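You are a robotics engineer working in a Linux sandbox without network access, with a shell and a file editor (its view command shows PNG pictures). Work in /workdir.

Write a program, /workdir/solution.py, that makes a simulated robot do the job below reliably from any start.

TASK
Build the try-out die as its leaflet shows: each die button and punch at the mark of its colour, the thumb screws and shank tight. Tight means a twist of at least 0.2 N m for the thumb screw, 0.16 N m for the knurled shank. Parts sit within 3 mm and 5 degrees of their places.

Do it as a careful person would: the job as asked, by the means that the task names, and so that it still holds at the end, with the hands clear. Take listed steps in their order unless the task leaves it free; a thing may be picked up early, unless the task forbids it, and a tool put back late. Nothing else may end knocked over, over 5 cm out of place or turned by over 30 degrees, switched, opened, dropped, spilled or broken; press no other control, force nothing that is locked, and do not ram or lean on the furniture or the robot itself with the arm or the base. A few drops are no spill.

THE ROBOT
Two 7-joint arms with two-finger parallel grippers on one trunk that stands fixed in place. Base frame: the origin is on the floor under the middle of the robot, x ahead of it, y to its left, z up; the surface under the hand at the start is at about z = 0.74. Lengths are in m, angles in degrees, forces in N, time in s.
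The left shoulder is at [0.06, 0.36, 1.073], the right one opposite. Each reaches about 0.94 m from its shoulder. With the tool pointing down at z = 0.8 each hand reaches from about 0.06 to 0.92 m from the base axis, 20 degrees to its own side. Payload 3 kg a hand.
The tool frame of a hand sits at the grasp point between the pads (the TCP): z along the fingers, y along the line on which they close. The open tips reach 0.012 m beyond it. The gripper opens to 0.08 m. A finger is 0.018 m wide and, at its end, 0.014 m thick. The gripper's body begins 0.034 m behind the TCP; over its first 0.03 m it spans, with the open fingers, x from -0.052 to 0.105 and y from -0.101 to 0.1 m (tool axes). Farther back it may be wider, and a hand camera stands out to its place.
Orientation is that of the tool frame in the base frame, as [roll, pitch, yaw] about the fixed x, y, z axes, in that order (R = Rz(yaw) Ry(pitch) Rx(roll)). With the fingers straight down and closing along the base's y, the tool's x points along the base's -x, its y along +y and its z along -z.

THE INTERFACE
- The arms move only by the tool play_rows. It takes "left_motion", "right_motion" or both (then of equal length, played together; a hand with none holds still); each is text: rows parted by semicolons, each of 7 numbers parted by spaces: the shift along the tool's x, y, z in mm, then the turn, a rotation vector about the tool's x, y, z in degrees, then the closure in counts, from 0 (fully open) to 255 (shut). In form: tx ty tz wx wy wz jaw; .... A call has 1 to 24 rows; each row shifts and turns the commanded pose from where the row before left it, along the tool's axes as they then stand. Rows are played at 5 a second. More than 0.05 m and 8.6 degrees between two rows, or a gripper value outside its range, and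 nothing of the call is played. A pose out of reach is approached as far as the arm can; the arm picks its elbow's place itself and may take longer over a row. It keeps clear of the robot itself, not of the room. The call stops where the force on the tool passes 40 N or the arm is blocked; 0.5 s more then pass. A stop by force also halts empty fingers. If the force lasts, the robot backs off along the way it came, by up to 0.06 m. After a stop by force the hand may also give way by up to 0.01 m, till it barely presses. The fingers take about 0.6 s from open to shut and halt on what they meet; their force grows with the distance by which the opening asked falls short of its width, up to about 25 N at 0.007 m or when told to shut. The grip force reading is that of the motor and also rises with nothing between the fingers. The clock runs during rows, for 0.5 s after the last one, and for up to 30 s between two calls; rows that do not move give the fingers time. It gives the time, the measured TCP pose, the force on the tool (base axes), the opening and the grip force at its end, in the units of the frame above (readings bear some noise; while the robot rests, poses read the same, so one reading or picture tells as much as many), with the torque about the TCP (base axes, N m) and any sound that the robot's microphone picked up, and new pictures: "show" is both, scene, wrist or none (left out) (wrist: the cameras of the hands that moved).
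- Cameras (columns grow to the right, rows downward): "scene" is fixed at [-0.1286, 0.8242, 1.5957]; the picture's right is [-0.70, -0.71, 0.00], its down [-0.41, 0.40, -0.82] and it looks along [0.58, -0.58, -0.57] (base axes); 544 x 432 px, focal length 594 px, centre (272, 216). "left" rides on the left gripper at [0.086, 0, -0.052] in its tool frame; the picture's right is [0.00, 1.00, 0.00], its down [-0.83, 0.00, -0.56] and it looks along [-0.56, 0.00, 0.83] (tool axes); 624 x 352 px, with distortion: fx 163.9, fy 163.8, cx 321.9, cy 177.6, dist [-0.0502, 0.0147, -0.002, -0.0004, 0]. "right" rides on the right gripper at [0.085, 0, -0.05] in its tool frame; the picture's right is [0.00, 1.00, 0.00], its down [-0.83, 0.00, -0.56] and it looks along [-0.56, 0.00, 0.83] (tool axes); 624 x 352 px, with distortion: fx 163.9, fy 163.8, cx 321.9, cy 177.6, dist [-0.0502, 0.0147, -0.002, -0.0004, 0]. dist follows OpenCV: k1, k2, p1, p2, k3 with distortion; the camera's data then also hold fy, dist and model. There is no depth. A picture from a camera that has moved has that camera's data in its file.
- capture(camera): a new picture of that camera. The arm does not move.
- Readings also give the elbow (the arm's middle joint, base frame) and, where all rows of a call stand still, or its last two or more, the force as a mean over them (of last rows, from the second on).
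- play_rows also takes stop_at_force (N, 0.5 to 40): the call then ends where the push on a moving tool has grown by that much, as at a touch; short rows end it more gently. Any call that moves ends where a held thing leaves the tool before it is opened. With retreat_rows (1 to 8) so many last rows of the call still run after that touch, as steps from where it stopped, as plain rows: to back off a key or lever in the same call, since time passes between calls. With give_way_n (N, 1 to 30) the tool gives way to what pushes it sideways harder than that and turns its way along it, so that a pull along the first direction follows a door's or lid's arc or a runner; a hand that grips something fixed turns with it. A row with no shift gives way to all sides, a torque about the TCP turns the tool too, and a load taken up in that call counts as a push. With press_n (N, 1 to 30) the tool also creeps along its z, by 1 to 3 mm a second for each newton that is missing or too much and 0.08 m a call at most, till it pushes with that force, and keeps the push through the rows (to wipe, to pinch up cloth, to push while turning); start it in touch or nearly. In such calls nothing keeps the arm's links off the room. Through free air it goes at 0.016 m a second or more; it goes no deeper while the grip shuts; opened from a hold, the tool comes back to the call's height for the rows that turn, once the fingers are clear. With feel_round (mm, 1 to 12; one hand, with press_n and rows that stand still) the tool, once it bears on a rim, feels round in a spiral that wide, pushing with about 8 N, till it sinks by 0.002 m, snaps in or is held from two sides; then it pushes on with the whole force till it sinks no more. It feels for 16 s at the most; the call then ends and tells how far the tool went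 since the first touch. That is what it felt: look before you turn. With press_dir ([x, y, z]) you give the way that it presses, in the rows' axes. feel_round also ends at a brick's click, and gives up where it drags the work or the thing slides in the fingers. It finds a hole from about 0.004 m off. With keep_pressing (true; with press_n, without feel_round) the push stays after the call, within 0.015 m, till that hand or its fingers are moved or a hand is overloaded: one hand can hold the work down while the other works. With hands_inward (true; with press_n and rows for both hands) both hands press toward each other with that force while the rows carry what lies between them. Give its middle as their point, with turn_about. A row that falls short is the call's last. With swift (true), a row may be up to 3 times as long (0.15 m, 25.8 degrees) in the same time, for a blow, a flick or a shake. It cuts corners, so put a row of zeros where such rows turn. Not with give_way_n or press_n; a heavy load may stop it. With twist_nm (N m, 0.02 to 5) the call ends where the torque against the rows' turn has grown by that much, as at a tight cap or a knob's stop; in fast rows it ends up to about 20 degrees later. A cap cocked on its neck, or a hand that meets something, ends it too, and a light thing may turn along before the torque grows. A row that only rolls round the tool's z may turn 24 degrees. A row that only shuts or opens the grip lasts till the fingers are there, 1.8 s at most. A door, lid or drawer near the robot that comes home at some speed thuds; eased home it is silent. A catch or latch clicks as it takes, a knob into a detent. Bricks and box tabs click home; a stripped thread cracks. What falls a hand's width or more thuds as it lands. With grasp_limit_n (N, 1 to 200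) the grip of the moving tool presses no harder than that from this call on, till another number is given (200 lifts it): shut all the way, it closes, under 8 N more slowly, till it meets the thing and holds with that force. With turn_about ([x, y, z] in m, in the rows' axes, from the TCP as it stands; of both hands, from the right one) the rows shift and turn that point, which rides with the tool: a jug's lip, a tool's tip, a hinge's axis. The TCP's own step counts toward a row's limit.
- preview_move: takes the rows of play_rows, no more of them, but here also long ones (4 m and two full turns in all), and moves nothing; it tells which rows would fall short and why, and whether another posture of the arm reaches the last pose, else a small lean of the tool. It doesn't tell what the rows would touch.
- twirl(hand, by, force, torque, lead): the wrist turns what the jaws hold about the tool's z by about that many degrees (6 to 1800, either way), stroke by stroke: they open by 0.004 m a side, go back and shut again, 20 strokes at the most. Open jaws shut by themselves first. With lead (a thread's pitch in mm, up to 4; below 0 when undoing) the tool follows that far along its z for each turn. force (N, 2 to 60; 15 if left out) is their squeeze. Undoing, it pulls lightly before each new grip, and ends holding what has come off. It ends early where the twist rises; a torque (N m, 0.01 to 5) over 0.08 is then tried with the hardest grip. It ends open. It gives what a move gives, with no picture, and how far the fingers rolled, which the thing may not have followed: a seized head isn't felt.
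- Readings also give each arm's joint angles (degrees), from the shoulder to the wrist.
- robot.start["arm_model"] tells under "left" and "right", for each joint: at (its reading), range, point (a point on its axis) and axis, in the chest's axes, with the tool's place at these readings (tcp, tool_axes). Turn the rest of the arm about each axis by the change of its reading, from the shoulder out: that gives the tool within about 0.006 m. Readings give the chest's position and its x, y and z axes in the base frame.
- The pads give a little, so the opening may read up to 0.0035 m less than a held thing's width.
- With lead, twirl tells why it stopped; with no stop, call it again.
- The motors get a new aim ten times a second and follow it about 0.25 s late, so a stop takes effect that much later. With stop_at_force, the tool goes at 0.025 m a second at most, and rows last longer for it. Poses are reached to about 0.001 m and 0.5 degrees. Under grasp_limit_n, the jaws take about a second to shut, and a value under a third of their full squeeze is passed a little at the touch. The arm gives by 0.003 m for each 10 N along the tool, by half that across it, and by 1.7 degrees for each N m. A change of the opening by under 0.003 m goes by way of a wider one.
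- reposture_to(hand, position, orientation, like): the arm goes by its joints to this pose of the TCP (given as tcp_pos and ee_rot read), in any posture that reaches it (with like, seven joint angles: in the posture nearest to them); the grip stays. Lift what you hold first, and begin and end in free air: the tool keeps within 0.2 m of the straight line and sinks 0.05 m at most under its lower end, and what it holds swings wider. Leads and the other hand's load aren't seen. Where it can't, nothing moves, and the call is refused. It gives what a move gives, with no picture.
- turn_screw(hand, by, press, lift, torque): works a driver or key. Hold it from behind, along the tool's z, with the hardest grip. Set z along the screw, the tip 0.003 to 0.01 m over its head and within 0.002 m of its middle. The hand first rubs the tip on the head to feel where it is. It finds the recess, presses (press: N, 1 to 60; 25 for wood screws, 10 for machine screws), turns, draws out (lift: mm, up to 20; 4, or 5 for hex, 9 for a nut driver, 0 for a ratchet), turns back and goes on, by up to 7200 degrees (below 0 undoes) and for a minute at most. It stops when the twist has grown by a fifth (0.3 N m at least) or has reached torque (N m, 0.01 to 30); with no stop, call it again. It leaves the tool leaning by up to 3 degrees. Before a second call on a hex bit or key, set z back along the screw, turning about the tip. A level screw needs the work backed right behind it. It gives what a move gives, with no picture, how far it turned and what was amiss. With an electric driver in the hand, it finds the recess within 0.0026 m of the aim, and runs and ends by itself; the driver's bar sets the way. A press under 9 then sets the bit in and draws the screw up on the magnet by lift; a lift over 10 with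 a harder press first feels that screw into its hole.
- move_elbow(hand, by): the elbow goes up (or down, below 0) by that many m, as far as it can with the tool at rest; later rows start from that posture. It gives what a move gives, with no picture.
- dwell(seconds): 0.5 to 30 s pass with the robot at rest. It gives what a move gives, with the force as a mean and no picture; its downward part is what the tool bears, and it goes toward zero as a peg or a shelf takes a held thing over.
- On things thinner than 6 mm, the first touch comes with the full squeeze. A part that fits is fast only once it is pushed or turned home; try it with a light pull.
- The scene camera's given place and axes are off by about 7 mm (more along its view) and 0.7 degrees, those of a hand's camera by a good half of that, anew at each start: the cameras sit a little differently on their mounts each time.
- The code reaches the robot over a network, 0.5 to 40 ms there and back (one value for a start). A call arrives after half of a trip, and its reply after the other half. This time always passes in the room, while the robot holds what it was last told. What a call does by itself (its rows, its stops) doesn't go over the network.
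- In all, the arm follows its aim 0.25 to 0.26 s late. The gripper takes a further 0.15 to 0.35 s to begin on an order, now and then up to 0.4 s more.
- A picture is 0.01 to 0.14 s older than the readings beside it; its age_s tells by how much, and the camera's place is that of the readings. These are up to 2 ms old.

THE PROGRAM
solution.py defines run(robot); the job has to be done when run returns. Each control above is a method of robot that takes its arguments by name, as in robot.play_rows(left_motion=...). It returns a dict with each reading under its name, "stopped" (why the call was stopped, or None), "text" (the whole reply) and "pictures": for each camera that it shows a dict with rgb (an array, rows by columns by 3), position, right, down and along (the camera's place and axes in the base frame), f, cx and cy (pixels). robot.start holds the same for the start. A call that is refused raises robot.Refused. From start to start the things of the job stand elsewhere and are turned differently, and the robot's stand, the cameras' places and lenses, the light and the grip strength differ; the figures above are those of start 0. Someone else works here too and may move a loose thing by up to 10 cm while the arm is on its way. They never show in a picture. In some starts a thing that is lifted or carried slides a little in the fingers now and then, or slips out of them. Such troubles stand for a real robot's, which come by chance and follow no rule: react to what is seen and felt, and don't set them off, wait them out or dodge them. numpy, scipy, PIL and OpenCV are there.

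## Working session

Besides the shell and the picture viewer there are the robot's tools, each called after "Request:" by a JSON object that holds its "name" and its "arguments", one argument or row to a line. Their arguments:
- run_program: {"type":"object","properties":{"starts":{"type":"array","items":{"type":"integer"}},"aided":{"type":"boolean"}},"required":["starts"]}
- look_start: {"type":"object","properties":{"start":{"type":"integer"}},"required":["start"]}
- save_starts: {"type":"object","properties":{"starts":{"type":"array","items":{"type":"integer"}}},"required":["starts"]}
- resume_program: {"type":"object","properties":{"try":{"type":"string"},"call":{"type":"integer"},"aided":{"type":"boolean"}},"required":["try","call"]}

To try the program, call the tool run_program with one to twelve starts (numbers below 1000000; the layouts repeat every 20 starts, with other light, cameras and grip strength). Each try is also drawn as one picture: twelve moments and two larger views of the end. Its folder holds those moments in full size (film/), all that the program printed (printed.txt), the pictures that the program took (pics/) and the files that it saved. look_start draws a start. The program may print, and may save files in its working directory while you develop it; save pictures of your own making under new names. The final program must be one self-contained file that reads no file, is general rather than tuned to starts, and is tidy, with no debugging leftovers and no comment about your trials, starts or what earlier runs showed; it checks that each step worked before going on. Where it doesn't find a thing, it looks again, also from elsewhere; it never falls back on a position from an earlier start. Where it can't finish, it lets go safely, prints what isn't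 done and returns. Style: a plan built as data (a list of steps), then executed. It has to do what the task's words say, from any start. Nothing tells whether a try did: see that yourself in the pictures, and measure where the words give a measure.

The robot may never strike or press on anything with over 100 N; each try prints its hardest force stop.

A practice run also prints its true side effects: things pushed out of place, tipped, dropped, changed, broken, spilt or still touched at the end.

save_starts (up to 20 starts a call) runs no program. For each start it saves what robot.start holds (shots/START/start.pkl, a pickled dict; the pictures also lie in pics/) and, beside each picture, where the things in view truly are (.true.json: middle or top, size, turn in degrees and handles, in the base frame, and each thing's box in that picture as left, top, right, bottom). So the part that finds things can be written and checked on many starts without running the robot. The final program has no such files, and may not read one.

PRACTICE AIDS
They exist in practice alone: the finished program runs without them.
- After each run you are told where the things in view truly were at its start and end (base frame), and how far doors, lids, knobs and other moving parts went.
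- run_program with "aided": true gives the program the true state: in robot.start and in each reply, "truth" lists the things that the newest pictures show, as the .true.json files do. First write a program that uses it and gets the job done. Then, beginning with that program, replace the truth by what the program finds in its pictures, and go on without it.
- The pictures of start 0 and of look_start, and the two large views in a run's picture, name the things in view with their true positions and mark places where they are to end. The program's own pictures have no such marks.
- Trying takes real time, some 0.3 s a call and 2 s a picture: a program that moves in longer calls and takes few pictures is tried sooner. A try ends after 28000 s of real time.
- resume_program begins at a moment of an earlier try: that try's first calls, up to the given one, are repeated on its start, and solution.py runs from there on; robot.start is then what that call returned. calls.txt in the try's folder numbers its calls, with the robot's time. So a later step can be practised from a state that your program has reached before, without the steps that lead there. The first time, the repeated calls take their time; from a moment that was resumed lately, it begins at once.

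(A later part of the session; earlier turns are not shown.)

```bash
cd /workdir && cat src/60_planning.py
```

```text
# ------------------------------------------------------------------ choosing grips, views and ways

BLOCKED = 100.0  # the cost of what cannot be done
DICE = np.random.default_rng(0)
SPINS = np.array([turn("z", angle) for angle in range(0, 360, 15)])
STAND_OFF = frame(-UP * 0.06)  # from where a hand comes to what the other one holds


def cheapest(costs, further_costs):
    """The least total cost and its index. The further costs are dear to work out, so only those that matter are."""
    order, best = np.argsort(costs), (BLOCKED, 0)
    for first in range(0, len(order), 48):
        indices = order[first:first + 48]
        if costs[indices[0]] >= min(best[0] - 0.1, BLOCKED):
            break
        best = min(best, *zip(costs[indices] + further_costs(indices), indices))
    return best


def hand(opening, caution=1.0, closing=0.0):
    """The pieces of a hand in the tool's frame, each with the room that it wants."""
    jaws = fingers(round(opening / MM), round(closing / MM))
    return [(Body(jaws, np.eye(4)), 5 * MM * caution), (Body(PALM, np.eye(4)), 10 * MM * caution)]


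def crowding(pieces, poses, bodies, leaving=False):
    """For each pose: what it costs that the pieces which ride on it come near the bodies.

    When leaving, nothing is too near that is no nearer than at the first pose.
    """
    costs = np.zeros(len(poses))
    for body, (piece, room) in itertools.product(bodies, pieces):
        free = costs < BLOCKED
        if not free.any():
            break
        gaps = body.gaps(piece.shape, poses[free] @ piece.pose, room)
        least = min(room / 8, 1.25 * MM, gaps[0] - MM / 2 if leaving else room)
        costs[free] += 3 * (1 - np.maximum(gaps, 0) / room) ** 2 + (5 if body.movable else BLOCKED) * (gaps < least)
    return costs


def strain(arm, poses, bodies, leaving=False):
    """For each tool pose: what it costs that a joint comes near its limit, or the wrist or forearm near the bodies."""
    joints, slack = arm.linkage.solve(poses)
    _, pivots, axes = arm.linkage.forward(joints)
    elbow, wrist, across = pivots[:, 3], pivots[:, 5], 0.06 * axes[:, 5]
    balls = np.stack([wrist + share * (elbow - wrist) + side * across for share in (0, 0.3, 0.6) for side in (-1, 1)], 1)
    gaps = np.min([body.distance(balls, 0.1).min(1) for body in bodies], 0) - 0.06
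    least_slack, least_gap = (np.clip(slack[0] - 5, -40, 4), min(gaps[0] - MM, 0)) if leaving else (4, 0)
    return (3 * np.clip(1 - slack / 25, 0, 1) ** 2 + 3 * (1 - gaps / 0.04) ** 2
            + BLOCKED * ((slack < least_slack) | (gaps < least_gap)))


def trouble_at(arm, pieces, poses, bodies, leaving=False):
    costs = crowding(pieces, poses, bodies, leaving)
    if np.any(costs < BLOCKED):
        costs[costs < BLOCKED] += strain(arm, poses[costs < BLOCKED], bodies, leaving)
    return costs


def trouble_along(arm, pieces, poses, shifts, bodies):
    """For each pose: the worst trouble at any of these shifts from it."""
    costs = np.zeros(len(poses))
    for shift in shifts:
        free = costs < BLOCKED
        costs[free] = np.maximum(costs[free], trouble_at(arm, pieces, shifted(poses, shift)[free], bodies))
    return costs


def snag_cost(arms, poses):
    """For each tool pose: what it costs to be like those at which a hand has got stuck."""
    snags = [snag @ spin for arm in arms for snag in arm.snags for spin in SPINS[::12]]
    return sum(45 * np.maximum(1 - norm(((poses - snag) * (0.5, 0.5, 0.5, 20)).reshape(-1, 16)), 0) for snag in snags)


def lean_cost(poses):
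    lean = np.degrees(np.arccos(np.clip(-poses[:, 2, 2], -1, 1)))
    return lean / 40 + BLOCKED * (lean > 95)


def way_cost(arm, places, scene):
    """What a metre of way costs at these places. A part is best carried low, and away from the front edge."""
    return 5 + 30 * bool(arm.load) * (places[:, 2] - BENCH_Z) / np.clip(scene.from_front_edge(places) + 0.02, 0.02, 0.17)


def low_way(arm, direct, pieces, scene):
    """Knots for the cheapest way through a lattice of poses beside and above those of a direct way."""
    cells = lattice(range(len(direct)), range(-5, 6), range(9)).reshape(-1, 3).astype(int)
    aside = turn("z", heading((direct[-1] - direct[0])[:, 3]))[:3, 1]
    poses = shifted(direct[cells[:, 0]], np.outer(cells[:, 1] * 0.025, aside))
    poses[:, 2, 3] = direct[:, 2, 3].min() + cells[:, 2] * 0.02
    places, bodies = poses[:, :3, 3], scene.bodies()
    bodies += [Body(BERTH, frame((*part.middle[:2], BENCH_Z)), movable=True) for part in scene.loose if part.kind in PUNCHES]
    costs = way_cost(arm, places, scene) + 40 * trouble_at(arm, pieces, poses, bodies)
    a, b = KDTree(cells).query_pairs(1, p=np.inf, output_type="ndarray").T
    links = sparse.csr_matrix(((costs[a] + costs[b]) * (norm(places[a] - places[b]) + 3 * MM), (a, b)), (len(cells),) * 2)
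    first, last = (np.argmin(norm((poses - end).reshape(-1, 16))) for end in direct[[0, -1]])
    onward, way = sparse.csgraph.dijkstra(links, False, last, return_predecessors=True)[1], [first]
    while way[-1] != last:
        way.append(onward[way[-1]])
    return poses[way[1:-1]]


def route(arm, target, scene):
    """Knots for a clear way to a pose, with the wrist turning the way round that it can go."""
    start, bodies, ends = arm.pose, scene.bodies(), np.array([arm.pose, target])[:, :3, 3]
    shares = np.linspace(0, 1, 7 + 2 * int(norm(ends[1] - ends[0]) / 0.08))[:, None]
    direct = np.array([nudged(start, step_between(start, target) * share) for share in shares])
    by_joints = arm.linkage.forward(arm.joints + shares * (arm.linkage.solve([target])[0] - arm.joints))[0]
    if np.degrees(norm(step_between(direct[len(shares) // 2], by_joints[len(shares) // 2])[3:])) > 25:
        direct[1:-1, :3, :3] = by_joints[1:-1, :3, :3]
    pieces = hand(max(arm.width, arm.opening), 3) + ([(arm.load, 15 * MM)] if arm.load else [])
    depths, to_level = np.maximum(scene.from_front_edge(ends), 0), ends[:, 2].max() - ends[:, 2]
    usual = [np.outer(rises, UP) + np.outer(np.clip(depths, *lane) - depths, scene.bench.pose[:3, 0])
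             for lane in ((0, 1), (0, 0.17), (0, 0.08), (0.12, 1))
             for rises in [(0, 0)] + [to_level + rise for rise in (0, 0.02, 0.045, 0.07, 0.1, 0.15)]]
    swerves = DICE.uniform((-0.25, -0.12, 0), (0.04, 0.12, 0.2), (150, 2, 3)) @ scene.bench.pose[:3, :3].T
    ways = [(extra, shifted(direct, first + shares * (last - first)))
            for extra, shifts in ((0, np.unique(usual, axis=0)), (12, swerves)) for first, last in shifts]
    if arm.load and norm(ends[1] - ends[0]) > 0.05:
        ways.append((-5, low_way(arm, direct, pieces, scene)))
    options, best = [], (np.inf, None)
    for extra, knots in ways:
        places = np.vstack([ends[0], knots[:, :3, 3], ends[1]])
        cost = extra + norm(np.diff(places, axis=0)) @ way_cost(arm, (places[1:] + places[:-1]) / 2, scene)
        options.append((cost, [*knots, target]))
    for cost, knots in sorted(options, key=lambda option: option[0]):
        if cost < best[0]:
            troubles = trouble_at(arm, pieces, np.array([start, *along_lines([start, *knots], 0.012, 6)]), bodies, True)
            troubles = np.maximum(troubles[2:-1] - min(troubles[0], troubles[-1], 3), 0)
            if (worst := troubles.max(initial=0)) < BLOCKED / 2:
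                best = min(best, (cost + worst + troubles.sum() / 2, knots), key=lambda option: option[0])
    if best[1] is None:
        raise Trouble(f"the {arm.name} hand finds no clear way")
    return best[1]


def viewpoint(arm, place, scene, earlier):
    """A tool pose from which the camera sees a place close up, and from another side than in the earlier views."""
    offsets = lattice((-0.03, 0.02, 0.07), (-0.07, 0, 0.07), (0.05, 0.07, 0.09, 0.115, 0.15, 0.2)).reshape(-1, 3)
    turns = np.concatenate([SPINS @ DOWN @ turn("y", lean) for lean in (0, -25, 25)])
    poses = shifted(turns[:, None] @ np.array([frame(-offset) for offset in offsets]), place).reshape(-1, 4, 4)
    eye = arm.camera.mount[:3, 3]
    sights, bodies = apply(poses, [eye])[:, 0] - place, scene.bodies()
    costs = norm(sights) / 0.04 + 2 * lean_cost(poses) + norm(poses[:, :3, 0] - arm.pose[:3, 0])
    costs += DICE.uniform(0, 0.5, len(poses))
    costs += 4 * np.tile(fingers(round(arm.opening / MM)).shape.hit(eye, offsets - eye, 12 * MM) < 1, len(turns))
    for body in bodies:
        if body.distance(place) > 3 * MM:
            costs += 4 * (body.hit(place, unit(sights), 2 * MM) < norm(sights))
    for view in earlier:
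        costs += 6 * np.maximum(1 - norm(unit(sights) - unit(view.eye - place)) / 0.7, 0)
    bodies.insert(0, Body(CLUTTER, scene.bench.pose))
    cost, index = cheapest(costs, lambda indices: trouble_at(arm, hand(arm.opening, 3), poses[indices], bodies))
    if cost >= BLOCKED:
        raise Trouble(f"the {arm.name} hand finds no place to look from")
    return poses[index]


@functools.cache
def holds(kind):
    """The ways to hold a part: its poses in the tool's frame, the widths between the pads, and the costs."""
    shape, found = kind.shape, []
    layers = shape.rounds[:, 2:] * (1, 1, 2) if kind.is_round else [(*shape.boxes[0, 2], shape.size[1])]
    pitches, depths = range(-170, 181, 10) if kind.is_round else range(-30, 31, 10), np.array([0, 3, 5, 7, 8.5, 10]) * MM
    for height, pitch, depth in itertools.product(np.array(kind.grips) * MM, pitches, depths):
        low, high, width = next(layer for layer in layers if layer[0] < height < layer[1])
        pose = frame(UP * depth) @ turn("y", pitch) @ DOWN @ frame(-UP * height)
        x, _, z = apply(pose, lattice(np.linspace(-3, 3, 7) * MM, [0], spread(low, high, MM / 2)).reshape(-1, 3)).T
        on_pad = (np.abs(x) < 9 * MM) & (z > -7 * MM) & (z < 12 * MM)
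        share, hull = on_pad.mean() * max((high - low) / (13 * MM), 1), apply(pose, shape.hull)
        if (share > 0.28 and PALM.shape.distance(hull).min() > 3 * MM
                and fingers(round(width / MM) + 1).shape.distance(hull).min() > 0):
            shallowness = 6 * max(1 - share, 0) + 200 * max(z[on_pad].min() + 2 * MM, 0)
            found.append((pose, width, shallowness + 30 * abs(shape.high[2] - 6 * MM - height) * kind.is_round))
    if kind.is_round:
        for aside, depth, end in itertools.product((-6, 0, 6), (3, 6, 8.5, 10, 11.5), (-90, 90)):
            pose = frame((aside * MM, 0, depth * MM)) @ DOWN @ turn("x", end) @ frame(-shape.middle)
            found.append((pose, shape.size[2], 3 + (depth + abs(aside)) / 4))
    else:
        found += [(rolled(Body(kind, pose), 180), width, cost) for pose, width, cost in found]
        by_middle = Body(kind, frame(UP * 12 * MM) @ DOWN @ frame(-shape.boxes[0].mean(1)))
        found += [(rolled(by_middle, angle), shape.boxes[0, 2, 1], 3) for angle in (-90, 90)]
    if len(shape.marks):
        found += [(pose @ turn("z", 180), width, cost) for pose, width, cost in found]
    return [np.array(column) for column in zip(*found)]


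def likenesses(kind):
    """The turns that leave a part as it was."""
    turns = SPINS if kind.is_round else SPINS[:1] if len(kind.shape.marks) else SPINS[::12]
    over = frame(kind.shape.middle) @ turn("y", 180) @ frame(-kind.shape.middle)
    return np.concatenate([turns, over @ turns]) if kind.ends_alike else turns


@dataclasses.dataclass
class Target:
    """Where a part may be put: its poses, what each costs, how far it slides in and how far it may be let fall."""

    poses: np.ndarray
    costs: np.ndarray
    slide: float = 0.0
    fall: float = 0.0

    @classmethod
    def at(cls, part, slide, fall):
        poses = part.pose @ likenesses(part.kind)
        return cls(poses, np.zeros(len(poses)), slide, fall)


def plan_release(arm, hold, width, target, bodies):
    """The cheapest way to put down what is held so: the cost, which pose, and how far above it is let go."""
    falls = np.unique(np.linspace(0, target.fall, 5 + int(target.fall / 0.012)))
    tools = target.poses @ inverse(hold)
    poses = np.concatenate([shifted(tools, UP * fall) for fall in falls])
    costs = np.add.outer(2 * falls / (target.fall + 5 * MM), target.costs + lean_cost(tools)).ravel()
    pieces = hand(width + 10 * MM, 1, 9 * MM)

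    def further_costs(indices):
        totals = trouble_at(arm, pieces, poses[indices], bodies)
        free = totals < BLOCKED
        totals[free] += trouble_at(arm, pieces, shifted(tools[indices[free] % len(tools)], UP * (target.slide + 0.025)), bodies)
        return totals

    cost, index = cheapest(costs, further_costs)
    return cost, index % len(tools), falls[index // len(tools)]


def sweep(pose, shifts):
    """Poses on the way from a pose through these shifts from it."""
    return np.array([pose, *along_lines([pose, *(shifted(pose, shift) for shift in shifts)], 6 * MM, 8)])


def ways_in_and_out(arm, grasp, load, opening, bodies):
    """The cost, and the shifts from a grasp by which the open hand comes and by which it leaves with the part.

    The way is straight up where that is clear, else out from under what is over it.
    """
    resting = Body(load.kind, grasp @ load.pose)
    gaps = {body: body.gaps(resting.shape, resting.pose[None], 0.02)[0] for body in bodies}
    near = [body for body in bodies if gaps[body] < 0.02]
    heights = np.arange(0.03, 0.1, 0.01)
    lifted = crowding([(load, 10 * MM)], np.array([shifted(grasp, UP * height) for height in heights]), near)
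    rise = UP * heights[np.argmin(lifted + 20 * heights)]
    directions = (turn("z", heading(grasp[:3, 1])) @ SPINS[::3])[:, :3, 0]
    sideways = [UP * 5 * MM + direction * run for run in (0.015, 0.035, 0.06) for direction in directions]
    for cost, way_out in [(0, [rise])] + [(1 + 20 * norm(side), [UP * 5 * MM, side, side + rise]) for side in sideways]:
        poses = sweep(grasp, way_out)
        poses[:, 2, 3] = np.maximum(poses[:, 2, 3], grasp[2, 3] + 4 * MM)
        if (all(body.movable or body.gaps(load.shape, poses @ load.pose, MM).min() > min(gaps[body], 0) - 1.5 * MM
                for body in bodies) and crowding(hand(opening), poses, bodies).max() < BLOCKED):
            for way_in in [rise], way_out:
                if crowding(hand(opening), sweep(grasp, way_in), [resting, *bodies]).max() < BLOCKED:
                    return cost + trouble_at(arm, hand(opening), poses[-1:], bodies)[0], way_in, way_out
    return BLOCKED, [], []


@dataclasses.dataclass
class Transfer:
    """How a part is to be taken up and where it is to go; with no target, how it is to be pushed."""

    cost: float = BLOCKED
    arm: Arm = None
    grasp: np.ndarray = None  # the tool's pose
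    hold: np.ndarray = None   # the part's pose in the tool's frame
    width: float = 0.0
    opening: float = 0.0
    way_in: list = None       # shifts from the grasp, the nearest first
    way_out: list = None
    target: Target = None


def grasps_of(part):
    """The tool poses in which a part can be gripped where it is, which hold each one gives, and the costs."""
    turns, (poses, _, costs) = likenesses(part.kind), holds(part.kind)
    if part.kind.is_round and 3 < part.tilt < 177:
        turns = turn("z", heading(part.pose[2])) @ np.concatenate([turns, turns @ turn("z", 7.5)])
    grasps = (part.pose @ turns[:, None] @ inverse(poses)).reshape(-1, 4, 4)
    ways, slopes = np.arange(len(grasps)) % len(poses), np.abs(grasps[:, 2, 1])
    return grasps, ways, costs[ways] + lean_cost(grasps) + 6 * slopes + BLOCKED * (slopes > 0.6)


def plan_transfer(arms, part, target, bodies):
    """The cheapest way to take a part from where it is to a target."""
    (poses, widths, _), (grasps, ways, costs), best = holds(part.kind), grasps_of(part), Transfer()
    costs += snag_cost(arms, grasps)
    least = np.array([np.min(target.costs + lean_cost(target.poses @ inverse(hold))) for hold in poses])
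    release_cost = functools.cache(lambda arm, way: plan_release(arm, poses[way], widths[way], target, bodies)[0])
    lifts_tried = 0

    def worth_trying():
        """The cost under which an option may still win; the longer the search, the more it has to promise."""
        effort = release_cost.cache_info().currsize / 25 * (best.cost < BLOCKED) + (lifts_tried / 30) ** 3
        return best.cost - 0.3 - effort

    order = np.argsort(costs + least[ways])
    arms = [arm for arm in arms if max(arm.distance(part.middle), arm.distance(target.poses[:, :3, 3]).min()) < 0.92]
    for indices, arm in itertools.product(np.split(order, range(200, len(order), 200)), arms):
        indices = indices[costs[indices] + least[ways[indices]] < worth_trying()]
        options = []
        for width, (closing, extra) in itertools.product(np.unique(widths[ways[indices]]), ((14 * MM, 0), (7 * MM, 0.8))):
            some = indices[widths[ways[indices]] == width]
            totals = costs[some] + extra + trouble_at(arm, hand(width + closing, 1, closing), grasps[some], bodies)
            options += zip(totals, some, itertools.repeat(width + closing))
        for cost, index, opening in sorted(options):
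            way = ways[index]
            if cost + least[way] < worth_trying() and cost + release_cost(arm, way) < best.cost - 0.1:
                lifts_tried += 1
                lift_cost, *paths = ways_in_and_out(arm, grasps[index], Body(part.kind, poses[way]), opening, bodies)
                if (total := cost + release_cost(arm, way) + lift_cost) < best.cost:
                    best = Transfer(total, arm, grasps[index], poses[way], widths[way], opening, *paths, target)
    return best


def plan_best(arms, part, goals, bodies):
    """The cheapest transfer to one of several targets, each given with what it costs in itself."""
    best = Transfer()
    for extra, target in goals:
        if extra + 3 < best.cost:
            transfer = plan_transfer(arms, part, target, bodies)
            best = min(best, dataclasses.replace(transfer, cost=transfer.cost + extra), key=lambda option: option.cost)
    return best


def in_the_way(transfer, parts):
    """Those of the parts that the hand would meet in a transfer."""
    poses = np.concatenate([sweep(transfer.grasp, shifts) for shifts in (transfer.way_in, transfer.way_out)])
    pieces = hand(transfer.opening, 1, transfer.opening - transfer.width)
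    return [part for part in parts if crowding(pieces, poses, [part]).max() > 2.5]


def resting_places(part, scene, avoid=()):
    """Targets at which a part can be put down in the open, well away from the parts to avoid."""
    kind, tray, bodies = part.kind, scene.fixtures[0], scene.bodies(but=[part])
    on_tray = lattice(spread(-85, 85, 20), spread(-105, 105, 20), [12]).reshape(-1, 3)
    spots = np.vstack([scene.grid(0.02, [0]).reshape(-1, 3), apply(tray.pose, np.vstack([on_tray, TRAY_TOPS]) * MM)])
    inside, height = scene.from_edges(spots), spots[:, 2] - BENCH_Z

    def room(above):
        """How far each spot is from the nearest thing that rises by more than this over it."""
        nearest = np.full(len(spots), 0.12)
        for body in bodies:
            for point in body.hull:
                nearest = np.where(point[2] > spots[:, 2] + above, np.minimum(nearest, norm((spots - point)[:, :2])), nearest)
            nearest[body.distance(spots + UP * above) < 0] = 0
        return nearest

    foot_room, away = room(3 * MM), norm((spots - part.middle)[:, :2])
    costs = 40 * np.maximum(0.06 - foot_room, 0) + 30 * (0.12 - room(0.04)) + DICE.uniform(0, 0.5, len(spots))
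    costs += 2 * norm(spots - scene.die[0].middle) + 2 * away
    costs += BLOCKED * ((foot_room < kind.shape.reach + 5 * MM) | (away < 0.02))
    costs += sum(60 * np.maximum(0.14 - norm(spots - other.middle), 0) for other in avoid)

    def target(way, extra, groups):
        chosen = [index for group in groups for index in np.argsort(costs + BLOCKED * ~group)[:3] if group[index]]
        base = shifted(way, -apply(way, kind.shape.middle) * (1, 1, 0) - UP * apply(way, kind.shape.hull)[:, 2].min())
        turns = SPINS @ base if abs(way[2, 2]) > 0.9 else (SPINS[::2, None] @ base @ SPINS[::6]).reshape(-1, 4, 4)
        rolls_off = 3 * np.abs(turns[:, :3, 2] @ scene.bench.pose[:3, 1])
        return Target(np.concatenate([shifted(turns, spots[index]) for index in chosen]),
                      np.add.outer(costs[chosen] + extra, rolls_off).ravel())

    if kind.stands:
        yield target(np.eye(4), 0, [(inside > 0.06) & (height < 0.02), (inside > 0.025) & (inside < 0.06), height > 0.02])
    elif part.tilt > 5 or avoid:
        holes, depth = HOLDERS[kind is SCREW]
        empty = [place for place in apply(tray.pose, np.array(holes) * MM)
                 if all(norm((other.middle - place)[:2]) > (0.12 if other in avoid else 0.02) for other in scene.loose)]
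        if empty:
            poses = np.concatenate([shifted(SPINS, place) for place in empty])
            yield Target(poses, np.ones(len(poses)), depth * MM, 12 * MM)
        if part.tilt < 5:
            yield target(np.eye(4), 3, [(inside > 0.1) & (height < 0.02)])
    in_front = (inside > 0.05) & (scene.from_front_edge(spots) < 0.15) & (height < 0.02)
    if kind.is_round:
        yield target(turn("y", kind.lies[0]), 4, [in_front & (inside < 0.075), in_front & (inside > 0.075)])
        if part.tilt > 135:
            yield target(DOWN, 12, [in_front])


def plan_meeting(arm, grasp, helper, spin, scene):
    """A pose over the bench at which the helper can turn by that spin, and the other hand come to that grasp under it."""
    bodies, across = scene.bodies(), unit(helper.linkage.shoulder - arm.linkage.shoulder)
    ways = [way for way in SPINS @ DOWN if (way @ grasp)[:3, 2] @ across > 0.7]
    poses = np.array([shifted(way, place) for way in ways for place in scene.grid(0.05, (0.2, 0.24, 0.28, 0.33)).reshape(-1, 3)])
    places = poses[:, :3, 3]
    costs = 20 * (places[:, 2] - BENCH_Z) + 80 * np.maximum(0.15 - scene.from_edges(places), 0)
    costs += 30 * np.maximum(0.25 - norm((places - scene.die[0].middle)[:, :2]), 0)
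    costs += BLOCKED * (helper.distance(places) > 0.85)
    cost, index = cheapest(costs, lambda some: sum(
        trouble_at(who, hand(OPEN, 2), poses[some] @ station @ back, bodies)
        for who, station in ((helper, np.eye(4)), (helper, spin), (arm, grasp)) for back in (np.eye(4), STAND_OFF)))
    if cost >= BLOCKED:
        raise Trouble(f"there is no room to turn the {arm.load.kind.name} over")
    return poses[index]


def awkwardness(part, shifts, bodies):
    """For each shift of a part: how hard it would then be to grip from above."""
    grasps, ways, costs = grasps_of(part)
    widths = holds(part.kind)[1][ways]
    handy = (costs < BLOCKED) & (lean_cost(grasps) < 0.6) & (np.abs(grasps[:, 2, 1]) < 0.1)
    handy &= apply(grasps, fingers(20).shape.hull[::5])[..., 2].min(1) > part.hull[:, 2].min() + 1.5 * MM
    crown = apply(shifts, part.hull[::4] * (1, 1, 0) + UP * (part.hull[:, 2].min() + 0.045))
    outcomes = 14 - 100 * np.min([body.distance(crown, 0.08) for body in bodies if body.kind is not BENCH], 0).mean(1)
    for width in np.unique(widths[handy]):
        some = grasps[handy & (widths == width)]
        some = some[np.argsort(DICE.uniform(0, 6 * MM, len(some)) - some[:, 2, 3])[:12]]
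        tried = crowding(hand(width + 8 * MM, 2), (shifts[:, None] @ some).reshape(-1, 4, 4), bodies)
        outcomes = np.minimum(outcomes, tried.reshape(len(shifts), -1).min(1) + 100 * (width - widths[handy].min()))
    return outcomes


def push_trouble(arm, starts, shift, bodies):
    """For each tool pose: the worst trouble as the shut fingers come to it along their length and then go on by a shift."""
    ways_in = [-back * starts[:, :3, 2] for back in (0.012, 0.025, 0.037, 0.05)]
    return trouble_along(arm, hand(0), starts, [*np.linspace(0 * shift, shift, 2 + int(norm(shift) / 0.02)), *ways_in], bodies)


def plan_push(arms, part, scene, bodies):
    """The cheapest way to push a part, with the shut fingers, to where it is easier to grip."""
    (foot, top), runs, best = np.sort(part.hull[:, 2])[[0, -1]], np.arange(0.015, 0.15, 0.015), Transfer()
    lengthwise = turn("z", heading(part.pose[:3, 2 * part.kind.is_round]))
    turns = np.concatenate([lengthwise @ SPINS @ DOWN @ turn("y", lean) for lean in (0, -22, 22, -38, 38)])
    levels = foot + 3 * MM, max(top - 8 * MM, foot + 4 * MM)
    tools, levels, offsets = map(np.array, zip(*itertools.product(turns @ frame(-UP * 12 * MM), levels, (0, -0.4, 0.4))))
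    tips = apply(tools, fingers(0).shape.hull[fingers(0).shape.hull[:, 2] > 0])
    tools[:, :3, 3] += part.middle * (1, 1, 0) + np.outer(levels - tips[..., 2].min(1), UP)
    for way, across in (lengthwise @ SPINS[::1 if part.kind.is_round else 12])[:, :3, :2].transpose(0, 2, 1):
        shifts, breadth = np.array([frame(way * run) for run in runs]), np.ptp(part.hull @ across)
        clear = [body.gaps(part.shape, shifts @ shifted(part.pose, UP * 3 * MM), MM) > 0 for body in bodies]
        clear.append(scene.from_edges(part.middle + shifts[:, :3, 3]) > min(scene.from_edges(part.middle) - 5 * MM, 0.05))
        if not len(shifts := shifts[np.cumprod(np.all(clear, 0)) > 0]):
            continue
        outcomes = awkwardness(part, shifts, bodies) + 8 * runs[:len(shifts)]
        faced = np.abs((part.hull - part.middle) @ across - breadth * offsets[:, None]) < 12 * MM
        faced &= part.hull[:, 2] > levels[:, None] - MM
        backs = np.min(np.where(faced, (part.hull - part.middle) @ way, -part.shape.size.min() / 2), 1)
        starts = tools.copy()
        starts[:, :3, 3] += np.outer(backs - np.max(tips @ way, 1) - 4 * MM, way) + np.outer(breadth * offsets, across)
        costs = lean_cost(starts) + 4 * np.abs(starts[:, :3, 0] @ way * (starts[:, :3, 1] @ way)) + 100 * (levels - foot)
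        costs += 2 * abs(way @ lengthwise[:3, 1]) + snag_cost(arms, starts) + DICE.uniform(0, 1)
        costs += (offsets != 0) * (3 if part.kind.is_round and breadth > 0.03 else BLOCKED)
        costs[costs < BLOCKED] += crowding(hand(0), starts[costs < BLOCKED], [part])
        for arm, choice in itertools.product(arms, {np.argmin(outcomes), np.argmax(outcomes < 6), 0}):
            shift = way * (runs[choice] + 4 * MM)
            if outcomes[choice] + costs.min() < best.cost and arm.distance(part.middle) < 0.9:
                cost, index = cheapest(costs + outcomes[choice], lambda some: push_trouble(arm, starts[some], shift, bodies))
                if cost < best.cost:
                    best = Transfer(cost, arm, starts[index], way_in=[-0.05 * starts[index, :3, 2]], way_out=[shift])
    return best


def plan_drag(arms, scene):
    """The post by which the shoe is best drawn, and the shift; None where it stands well enough."""
    shoe, others = scene.die[0], scene.bodies(but=[scene.bench, *scene.die])
    posts = np.outer(POSTS, (MM, 0, 0))

    def stretch(arm, points):
        return np.maximum((arm.distance(points) - 0.68) / 0.05, (0.385 - arm.distance(points)) / 0.04).clip(0) ** 2

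    def unhandiness(poses):
        tops = apply(poses, posts)
        reach = [np.min([stretch(arm, part.middle) + stretch(arm, tops if part.kind.is_round else poses[:, None, :3, 3]).max(1)
                         for arm in arms], 0) for part in scene.loose]
        aside = (np.maximum(np.abs(scene.from_front_edge(tops) - 0.12).max(1) - 0.025, 0) / 0.025) ** 2
        rooms = [0.11 if body in scene.loose and (body.tilt > 10 or not body.kind.is_round) else 0.05 for body in others]
        crowded = [((room - body.gaps(SHOE.shape, poses, room)) / 0.035) ** 2 for body, room in zip(others, rooms)]
        return np.mean(reach, 0) + aside + np.sum(crowded, 0)

    best = unhandiness(shoe.pose[None])[0] - 0.6, None
    least_gaps = [body.gaps(SHOE.shape, shoe.pose[None], 0.016)[0] - MM for body in others]
    for post, spin in itertools.product(posts, SPINS):
        poses, stride = [shoe.pose], spin[:3, 0] * 0.015
        for _ in range(10):
            lever, top = poses[-1][:3, :3] @ post, apply(poses[-1], post)
            swivel = np.degrees(np.cross(lever, stride)[2] / (lever @ lever + SHOE_DRAG_RADIUS ** 2))
            poses.append(frame(top + stride) @ turn("z", swivel) @ frame(-top) @ poses[-1])
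        poses = np.array(poses[1:])
        clear = [body.gaps(SHOE.shape, poses, 0.016) > gap for body, gap in zip(others, least_gaps)]
        clear.append(apply(inverse(scene.bench.pose) @ poses, SHOE.shape.hull)[..., 0].min(1) > BENCH.shape.low[0] - 5 * MM)
        for count, cost in enumerate(unhandiness(poses)[np.cumprod(np.all(clear, 0)) > 0], 1):
            best = min(best, (cost + 0.06 * count, (post, stride * count)), key=lambda option: option[0])
    return best[1]
```

```bash
cd /workdir && cat src/20_things.py && cat src/50_scene.py
```

```text
# ------------------------------------------------------------------ the things of the job

ROOM, SLATE, GREEN, BLUE, STEEL, DARK, ORANGE, GOLD, RED, BLACK, SILVER = range(11)


@dataclasses.dataclass(frozen=True, eq=False)
class Kind:
    """A kind of thing. A part stands on z = 0 the way up that it is fitted."""

    name: str
    colour: int
    shape: Shape
    grips: tuple = ()         # at which heights (mm) the fingers may hold it
    ends_alike: bool = False  # it may be fitted either way up
    stands: bool = True       # it stands safely on a flat place
    lies: tuple = (90,)       # how far from upright it is when it lies on a flat place

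    @property
    def is_round(self):
        return not len(self.shape.boxes)


def button(name, colour, bore):
    shape = Shape(rounds=[(0, 0, 0, 20, 8)], holes=[(0, 0, 0, 20, bore)], spacing=2.5)
    return Kind(f"{name} die button", colour, shape, (16, 12), ends_alike=True)


def punch(name, colour, tip):
    shape = Shape(rounds=[(0, 0, 0, 14, tip), (0, 0, 14, 51, 5.5), (0, 0, 51, 59, 7.5)], spacing=2.5)
    return Kind(f"{name} punch", colour, shape, (55, 39), stands=False, lies=(87,))


BUTTONS = button("gold", GOLD, 2.8), button("black", BLACK, 4), button("silver", SILVER, 5)
PUNCHES = punch("gold", GOLD, 2.5), punch("black", BLACK, 3.5), punch("silver", SILVER, 4.5)
COLLAR = Kind("brass collar", GOLD, Shape(rounds=[(0, 0, 0, 16, 12)], holes=[(0, 0, 0, 16, 7)]), (12, 8), True)
SPRING = Kind("die spring", RED, Shape(rounds=[(0, 0, 0, 30, 10.8)], holes=[(0, 0, 0, 30, 7)]), (26, 22, 17), True)
SCREW = Kind("thumb screw", SILVER, Shape(rounds=[(0, 0, 0, 24, 3), (0, 0, 24, 32, 6.5), (0, 0, 32, 42, 12.5)],
                                          spacing=2.5), (37, 9), stands=False, lies=(73, 90))
SHANK = Kind("knurled shank", BLACK, Shape(rounds=[(0, 0, 0, 40, 12.5)], holes=[(0, 0, 0, 12, 5)]), (34, 27, 20, 8))

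STATIONS, POSTS, SCREW_HOLES = (-25, 0, 25), (-76, 76), (-48, 48)
SHOE = Kind("die shoe", BLUE, Shape(
    boxes=[(-100, 100, -40, 40, 0, 22)], rounds=[(x, 0, 22, 103, 6) for x in POSTS],
    holes=[(x, 0, 14, 22, 8.9) for x in STATIONS], marks=[(x - 6, x + 6, -33, -27, 22, 22) for x in STATIONS],
    spacing=5))
GUIDE_PLATE = Kind("guide plate", STEEL, Shape(
    boxes=[(-90, 90, -20, 20, 0, 10)], holes=[(x, 0, 0, 10, r) for x, r in zip(POSTS + STATIONS, (7, 7, 3.9, 4.9, 5.9))],
    marks=[(x - 6, x + 6, -18, -12, 10, 10) for x in STATIONS[:2]], spacing=5), (5,))
PUNCH_PLATE = Kind("punch plate", DARK, Shape(
    boxes=[(-90, 90, -20, 20, 0, 12)],
    holes=[(x, 0, 0, 12, 7) for x in POSTS + STATIONS] + [(x, 0, 0, 12, 4.3) for x in SCREW_HOLES], spacing=5), (6,))
TOP_PLATE = Kind("top plate", ORANGE, Shape(
    boxes=[(-62, 62, -20, 20, 0, 16)], rounds=[(0, 0, 16, 26, 4)],
    holes=[(x, 0, 0, 9, 9) for x in STATIONS] + [(x, 0, 0, 16, 4.1) for x in SCREW_HOLES], spacing=5), (8, 14))
BARE_STEEL = {kind: Kind("posts or stud", SILVER, Shape(rounds=kind.shape.rounds / MM)) for kind in (SHOE, TOP_PLATE)}
PARTS = (GUIDE_PLATE, PUNCH_PLATE, TOP_PLATE, *BUTTONS, *PUNCHES, COLLAR, COLLAR, SPRING, SPRING, SCREW, SCREW, SHANK)

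BENCH_Z = 0.74
BENCH = Kind("bench", SLATE, Shape(boxes=[(-216, 216, -636, 636, -30, 0)], spacing=25))
BENCH_IN_VIEW = Kind("bench", SLATE, Shape(
    boxes=[(-216, 10, -636, 636, -1, 0), (10, 216, -636, -400, -1, 0), (10, 216, 400, 636, -1, 0)], spacing=20))
WALLS = Kind("walls and shelf", ROOM, Shape(
    boxes=[(219, 400, -800, 900, -300, 900), (-800, 400, -800, -639, -300, 900), (80, 219, -325, 325, 395, 600),
           (130, 219, 225, 275, 320, 395), (130, 219, -275, -225, 320, 395)], spacing=100))
UNSEEN = Kind("what has not been looked at", ROOM, Shape(
    boxes=[(-216, 216, -636, 636, 0, 115), (-800, 400, -800, -620, -300, 900)], spacing=200))
CLUTTER = Kind("where a loose part may stand", ROOM, Shape(boxes=[(-216, 216, -636, 636, 0, 72)], spacing=200))
BERTH = Kind("room to be left round a punch", ROOM, Shape(rounds=[(0, 0, 0, 66, 25)], spacing=10))
LEAFLET_STAND = Kind("leaflet", ROOM, Shape(
    boxes=[(0, 10, -210, 210, 0, 297), (10, 190, -125, 125, 0, 297)], spacing=10))
LEAFLET_ON_BENCH = frame((0.0125, 0, 0)) @ turn("y", 28)
TRAY = Kind("parts tray", GREEN, Shape(
    boxes=[(-100, 100, -120, 120, 0, 12), (63, 87, -35, 115, 47, 65), (63, 87, -35, -27, 12, 47),
           (63, 87, 107, 115, 12, 47), (-40, 40, -102, -78, 12, 38)],
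    rounds=[(x, y, 12, 20, 4.5) for x, y in ((0, 95), (0, 36), (0, -26), (-72, -93), (-72, -45))],
    holes=[(75, y, 47, 65, 6.6) for y in (-10, 40, 90)] + [(x, -90, 13, 38, 3.9) for x in (-24, 24)], spacing=7))
TRAY_TOPS = (0, -90, 38), (75, 15, 65), (75, 65, 65)
HOLDERS = ([(75, y, 14) for y in (-10, 40, 90)], 51), ([(x, -90, 14) for x in (-24, 24)], 24)
SHOE_DRAG_RADIUS = 0.08
BOARD = Kind("plate board", GREEN, Shape(
    boxes=[(-100, 100, -100, 100, 0, 12), (-95, 95, -40, -30, 12, 22), (-95, 95, 30, 40, 12, 22)], spacing=7))

DOWN = turn("y", 180)
OPEN = 80 * MM
PALM = Kind("hand", ROOM, Shape(
    boxes=[(-23, 23, -103, 103, -60, -34), (-32, 32, -103, 103, -100, -60), (-52, -23, -17, 17, -83, -46),
           (72, 110, -14, 14, -84, -49), (30, 80, -8, 8, -100, -66)], rounds=[(0, 0, -290, -100, 48)], spacing=12))


@functools.cache
def fingers(opening_mm, closing_mm=0):
    """The fingers at an opening, with the space that they sweep as they close by so much."""
    inner, outer = (opening_mm - closing_mm) / 2, opening_mm / 2
    return Kind("fingers", ROOM, Shape(
        boxes=[(-9, 9, inner, outer + 14, -7, 12), (-11, 11, inner + 6, outer + 25, -34, -7),
               (-9, 9, -outer - 14, -inner, -7, 12), (-11, 11, -outer - 25, -inner - 6, -34, -7)], spacing=5))


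# ------------------------------------------------------------------ what stands where

def resting_poses(kind, place):
    """Rough poses in which a part may rest with its middle or its head at a place."""
    shape = kind.shape
    if kind.is_round:
        ways = [np.eye(4)] + [turn("z", a) @ turn("y", tilt)
                              for a in range(0, 180 if kind.ends_alike else 360, 20) for tilt in kind.lies]
        ways += [turn("x", 180)] * (not kind.ends_alike)
        ways += [turn("z", a) @ turn("y", lean) for a in range(0, 360, 45) for lean in (50, 120) if not kind.stands]
        anchors, levels = (shape.middle, UP * (shape.high[2] - 4 * MM)), (0, 12 * MM)
    else:
        tilts = [turn("x", a) for a in (0, 25, -25, 90)] + [turn("y", 9), turn("y", -9)]
        ways = [turn("z", a) @ tilt for a in range(0, 180, 10) for tilt in tilts]
        anchors, levels = (shape.middle,), (0, 12 * MM, 22 * MM)
    poses = []
    for way, anchor in itertools.product(ways, anchors):
        pose = shifted(way, place - apply(way, anchor))
        lowest = apply(pose, shape.hull)[:, 2].min()
        poses += [pose] + [shifted(pose, UP * (BENCH_Z + level - lowest)) for level in levels]
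    return np.array(poses)


def rolled(plate, angle):
    """A plate's pose, turned about the line through its length."""
    axis = frame(plate.shape.boxes[0].mean(1))
    return plate.pose @ axis @ turn("x", angle) @ inverse(axis)


def facing_up(plate, up):
    """A plate's pose, rolled by quarter turns till its top faces that way."""
    return max((rolled(plate, angle) for angle in range(0, 360, 90)), key=lambda pose: pose[:3, 2] @ up)


def find_bench(views):
    """The pose, facing the robot, at which the bench covers the most of what looks like it and the least of the room."""
    ticks = np.arange(-100, 101) * 0.015
    grid, patch = lattice(ticks, ticks, [BENCH_Z])[:, :, 0], lattice(ticks[55:-55], ticks[55:-55], [-MM / 2])[:, :, 0]
    backdrops = [Backdrop(view, []) for view in views]
    votes = np.max([[backdrop.evidence(grid, colour)[1] for backdrop in backdrops] for colour in (SLATE, GREEN, BLUE)], 0)
    ayes, noes, options = np.maximum(votes.max(0), 0), np.clip(-votes.sum(0), 0, 1), []
    for spin in (turn("z", angle) for angle in np.arange(-120, 120, 1.5)):
        whole, in_view = (1.0 * (Body(kind, spin).distance(patch) < 0) for kind in (BENCH, BENCH_IN_VIEW))
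        scores = (cv2.filter2D(ayes, -1, whole) - cv2.filter2D(noes, -1, in_view)) * (grid @ spin[:3, 0] > 0.4)
        options.append((scores.max(), shifted(spin, grid.reshape(-1, 3)[scores.argmax()])))
    score, pose = max(options, key=lambda option: option[0])
    if score < 400:
        raise Trouble("the bench is not in sight")
    return pose


def find_flat(kind, backdrops, grid):
    """The best pose of a large thing that stands flat at the height of the bench."""
    places = sightings(kind.colour, backdrops, grid, (6, 6, 0))[:2]
    if not len(places):
        raise Trouble(f"the {kind.name} is not in sight")
    seeds = np.array([frame((*place[:2], BENCH_Z)) @ turn("z", a) for place in places for a in range(0, 360, 10)])
    play = kind.shape.reach / MM / 8
    return best_poses(kind, seeds, freedom(play, play, yaw=6), backdrops, [], 20)[0]


def by_gold_mark(kind, poses, backdrops):
    """Of these poses, each also turned end for end, the one that puts the kind's first mark on something gold."""
    (x0, x1), (y0, y1), (z, _) = kind.shape.marks[0]
    patch = lattice(np.linspace(x0 - 3 * MM, x1 + 3 * MM, 9), np.linspace(y0 - 4 * MM, y1 + 4 * MM, 9), [z + MM])

    def warmth(pose):
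        points, total = apply(pose, patch[:, :, 0]), 0
        for backdrop in backdrops:
            light = backdrop.view.light_at(backdrop.view.project(points))[backdrop.evidence(points, GOLD)[0]]
            total += np.sum((light[:, 0] > 2 * light[:, 2]) - 0.03) * (apply(inverse(pose), backdrop.eye)[2] > z)
        return total

    return max((pose @ turn("z", angle) for pose in poses for angle in (0, 180)), key=warmth)


def facing(backdrops, place, count=5):
    """The nearest views that have a place in sight."""
    clear = [backdrop for backdrop in backdrops if backdrop.evidence(place[None] + UP * 5 * MM, ORANGE)[1][0]]
    return sorted(clear or backdrops, key=lambda backdrop: norm(backdrop.eye - place))[:count]


class Scene:
    """All that is known of the room, the tray and board, the die (its shoe first) and the loose parts."""

    def __init__(self, views):
        self.bench = Body(BENCH, find_bench(views))
        self.fixtures, self.die, self.loose = [Body(UNSEEN, self.bench.pose)], [], []

    @property
    def room(self):
        return [self.bench, Body(LEAFLET_STAND, self.bench.pose @ LEAFLET_ON_BENCH), Body(WALLS, self.bench.pose)]

    @property
    def missing(self):
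        """How many parts have not been found."""
        return (collections.Counter(PARTS) - collections.Counter(body.kind for body in self.die + self.loose)).total()

    def bodies(self, but=()):
        return [body for body in (*self.room, *self.fixtures, *self.die, *self.loose) if body not in but]

    def loose_of(self, kind):
        return [part for part in self.loose if part.kind is kind]

    def from_front_edge(self, points):
        return apply(inverse(self.bench.pose), points)[..., 0] - BENCH.shape.low[0]

    def from_edges(self, points):
        return np.min((BENCH.shape.high - np.abs(apply(inverse(self.bench.pose), points)))[..., :2], -1)

    def grid(self, spacing, heights, place=None, radius=1.0):
        """Points over the bench, or over the piece of it round a place."""
        middle = np.zeros(3) if place is None else apply(inverse(self.bench.pose), place)
        middle = np.clip(middle, BENCH.shape.low, BENCH.shape.high)
        low, high = np.maximum(middle - radius, BENCH.shape.low), np.minimum(middle + radius, BENCH.shape.high)
        return apply(self.bench.pose, lattice(spread(low[0], high[0], spacing), spread(low[1], high[1], spacing), heights))

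    def find_fixtures(self, views):
        """Finds the tray, the board and the shoe, and from them how the cameras sit on the hands."""
        backdrops, found = [Backdrop(view, self.room[:2]) for view in views], []
        for kind in TRAY, BOARD, SHOE:
            body = Body(kind, find_flat(kind, backdrops, self.grid(0.01, [0.015])))
            if kind is BOARD:
                body.pose = body.pose @ turn("z", 90 * (abs(body.pose[:, 0] @ self.bench.pose[:, 0]) < 0.7))
            if kind is SHOE:
                body.pose = by_gold_mark(kind, [body.pose], backdrops)
            found.append(body)
            for backdrop in backdrops:
                backdrop.add(body)
        cameras = list(dict.fromkeys(view.camera for view in views))
        for spans in np.geomspace(8, 1.5, 30), np.geomspace(3, 1.5, 8):
            align([([body], freedom(10, 10, yaw=3)) for body in found], views, [], spans, cameras)
            trays = [Body(TRAY, found[0].pose @ turn("z", angle)) for angle in range(0, 360, 90)]
            found[0] = max(trays, key=lambda tray: agreement([tray], views, []))
        align([([self.bench], freedom(20, 20, yaw=3))], views, found + self.room[1:2], (16, 12, 8, 6, 4, 2))
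        self.fixtures, self.die = found[:2], found[2:]

    def find_die(self, views, others=()):
        """Makes the poses of the shoe and of all that is fitted to it agree with new views."""
        shoe, before, others = self.die[0], self.die[0].pose, [*self.bodies(but=self.die), *others]
        if lock_on(self.die, freedom(6, 6, yaw=4), views, others) < 0.45:
            move_together(self.die, before)
            pose = find_flat(SHOE, [Backdrop(view, others) for view in views], self.grid(0.01, [0.02], shoe.middle, 0.2))
            pose = max((pose, pose @ turn("z", 180)), key=lambda pose: pose[:, 0] @ before[:, 0])
            if lock_on(self.die, freedom(6, 6, yaw=4), views, others, [pose]) < 0.4:
                move_together(self.die, before)
                raise Trouble("the die shoe is not where it was")
        plates = [body for body in self.die if not body.kind.is_round]
        align([([plate], freedom(0.3, 0.3, yaw=0.2)) for plate in plates], views, others + self.die, (2, 1.5, 1.5))

    def confirm_die(self, view, held):
        """Checks in one view, past a part in the hand, that the die stands where it did."""
        plates = [body for body in self.die if not body.kind.is_round]
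        others = [*self.bodies(but=self.die), held]
        areas = [coverage(plate.kind, plate.pose[None], [Backdrop(view, [*self.bodies(but=[plate]), held])], plate.middle)
                 for plate in plates]
        score, whole = np.sum(areas, (0, 2))
        if score < -0.2 * whole - 150 * MM ** 2:
            raise Trouble("the die shoe is not where it was")
        align([(self.die, freedom(0.3, 0.3, yaw=0.1))], [view], others, (2, 1.5, 1.5))

    def went_down(self, part, views):
        """Whether a part is where it is expected: not gone, cocked, stuck higher up or lying across its seat."""
        others = self.bodies(but=[part])
        backdrops = [Backdrop(view, others) for view in views]

        def merit(change):
            trial = Body(part.kind, part.pose @ change)
            align([([trial], freedom(0.15, 0.15, yaw=0.2))], views, others, (2, 1.5, 1.5))
            area = coverage(part.kind, trial.pose[None], backdrops, part.middle)[0][0]
            return max(area, 0) * agreement([trial], views, others)

        right = [frame(UP * height * MM) for height in (0, 1, 2)]
        wrong = [frame(UP * height * MM) for height in (5, 8, 11, 15, 20)]
        wrong += [frame(UP * 2 * MM) @ turn("z", a) @ turn("y", 16) for a in range(0, 360, 30) if part.kind.is_round]
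        is_down = max(map(merit, wrong)) < 1.05 * max(map(merit, right)) + 10 * MM ** 2
        align([([part], freedom(0.3, 0.3, yaw=0.2))], views, others, (2, 1.5, 1.5))
        areas = coverage(part.kind, np.array([part.pose, *resting_poses(part.kind, part.sight)]), backdrops, part.middle)[0]
        lies_across = part.kind.is_round and areas.max() > 1.22 * areas[0] + 10 * MM ** 2
        return is_down and not lies_across and likeness(part, backdrops) > (0.6 if part.kind is SCREW else 0.3)

    def find_parts(self, views, place=None, radius=1.0):
        """Finds the loose parts anew, all over the bench or round a place. Gives where each colour was sighted."""
        doubted = [part for part in self.loose if place is None or norm((part.middle - place)[:2]) < radius]
        backdrops = [Backdrop(view, self.bodies(but=doubted)) for view in views]
        self.loose = [part for part in self.loose if part not in doubted]
        grid = self.grid(4 * MM, np.arange(6, 126, 6) * MM, place, radius + 0.02)
        unfitted = collections.Counter(PARTS) - collections.Counter(body.kind for body in self.die)
        places = {}
        for colour in sorted({kind.colour for kind in unfitted}):
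            kinds = [kind for kind in unfitted.elements() if kind.colour == colour]
            places[colour] = (sightings(colour, backdrops, grid, (1, 1, 1)) if kinds[0].is_round
                              else sightings(colour, backdrops, grid[::3, ::3], (2, 2, 1)))
            self.find_colour(kinds, places[colour], backdrops, doubted)
        for part in doubted:
            if (len(self.loose_of(part.kind)) < unfitted[part.kind] and likeness(part, backdrops) > -0.1
                    and all(norm(part.middle - other.middle) > 15 * MM for other in self.loose)):
                self.loose.append(part)
        return places

    def find_colour(self, kinds, places, backdrops, former):
        """Explains the sightings of one colour by parts of these kinds, the part that explains the most first."""
        def merit(part, near, place, support):
            return plausibility(part.kind, part.pose[None], near, place, support)[0]

        offers, bodies = [], self.bodies()
        for place, kind in itertools.product(places[:2 * len(kinds) + 1], dict.fromkeys(kinds)):
            near = facing(backdrops, place)
            support = [body for body in bodies if body.distance(place) < 2 * kind.shape.reach + 0.02] or [self.bench]
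            free = freedom(5, 5, 4, 15, 15, 15) if kind.is_round else freedom(15, 15, 4, 4, 4, 6)
            poses = best_poses(kind, resting_poses(kind, place), free, near, support)[:3]
            poses += [part.pose for part in former if part.kind is kind and part.distance(place) < 0.01]
            offers += [(Body(kind, pose), near, place, support) for pose in poses]
        while offers := [offer for offer in offers if offer[0].kind in kinds and is_there(*offer[:2]) and merit(*offer) > 0]:
            favourite, near, *where = max(offers, key=lambda offer: merit(*offer))
            rivals = [part for part, *_ in offers if norm(part.middle - favourite.middle) < 0.025
                      and merit(part, near, *where) > 0.65 * merit(favourite, near, *where)]
            views = [backdrop.view for backdrop in near]
            shares = {part: self.sharpen(part, views) for part in rivals}
            part = max(rivals, key=lambda part: merit(part, near, *where) * shares[part])
            offers = [offer for offer in offers if offer[0] not in rivals]
            is_extra = sum(other.kind is part.kind for other in self.die + self.loose) >= PARTS.count(part.kind)
            if shares[part] > (0.5 if is_extra else 0.25):
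                if len(part.shape.marks):
                    part.pose = by_gold_mark(part.kind, [part.pose, rolled(part, 180)], near)
                kinds.remove(part.kind)
                self.loose.append(part)
                for backdrop in backdrops:
                    backdrop.add(part)

    def sharpen(self, part, views):
        """Lays a part's edges on those in the views and sets it on what bears it. Gives the agreement."""
        others, about_middle = self.bodies(but=[part]), frame(part.shape.middle)
        if not part.kind.is_round:
            guesses = [rolled(part, angle) for angle in (-30, -15, 15, 30)]
            lock_on([part], freedom(4, 4, 1, 3, 1, 2, part.pose[:3, :3]), views, others, guesses)
        align([([part], freedom(1, 1, 1, 3, 3, 3))], views, others, (3, 2, 2, 1.5, 1.5))
        if part.kind is TOP_PLATE:
            part.pose = max(part.pose, rolled(part, 180), key=lambda pose: agreement([Body(part.kind, pose)], views, others))
        if part.kind.ends_alike and part.tilt > 90:
            part.pose = part.pose @ about_middle @ turn("x", 180) @ inverse(about_middle)
        if np.radians(part.tilt) * part.shape.reach < 1.5 * MM:
            part.pose = frame(part.middle) @ turn("z", heading(part.pose[:, 0])) @ inverse(about_middle)
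        poses = np.array([shifted(part.pose, UP * height) for height in np.linspace(4 * MM, -4 * MM, 21)])
        gaps = np.min([body.gaps(part.shape, poses, MM) for body in others], 0)
        if borne := np.argmax(gaps < min(gaps[0], 0) - 0.2 * MM):
            part.pose = poses[borne - 1]
        align([([part], freedom(1, 1, yaw=2))], views, others, (2, 1.5, 1.5))
        return agreement([part], views, others)
```

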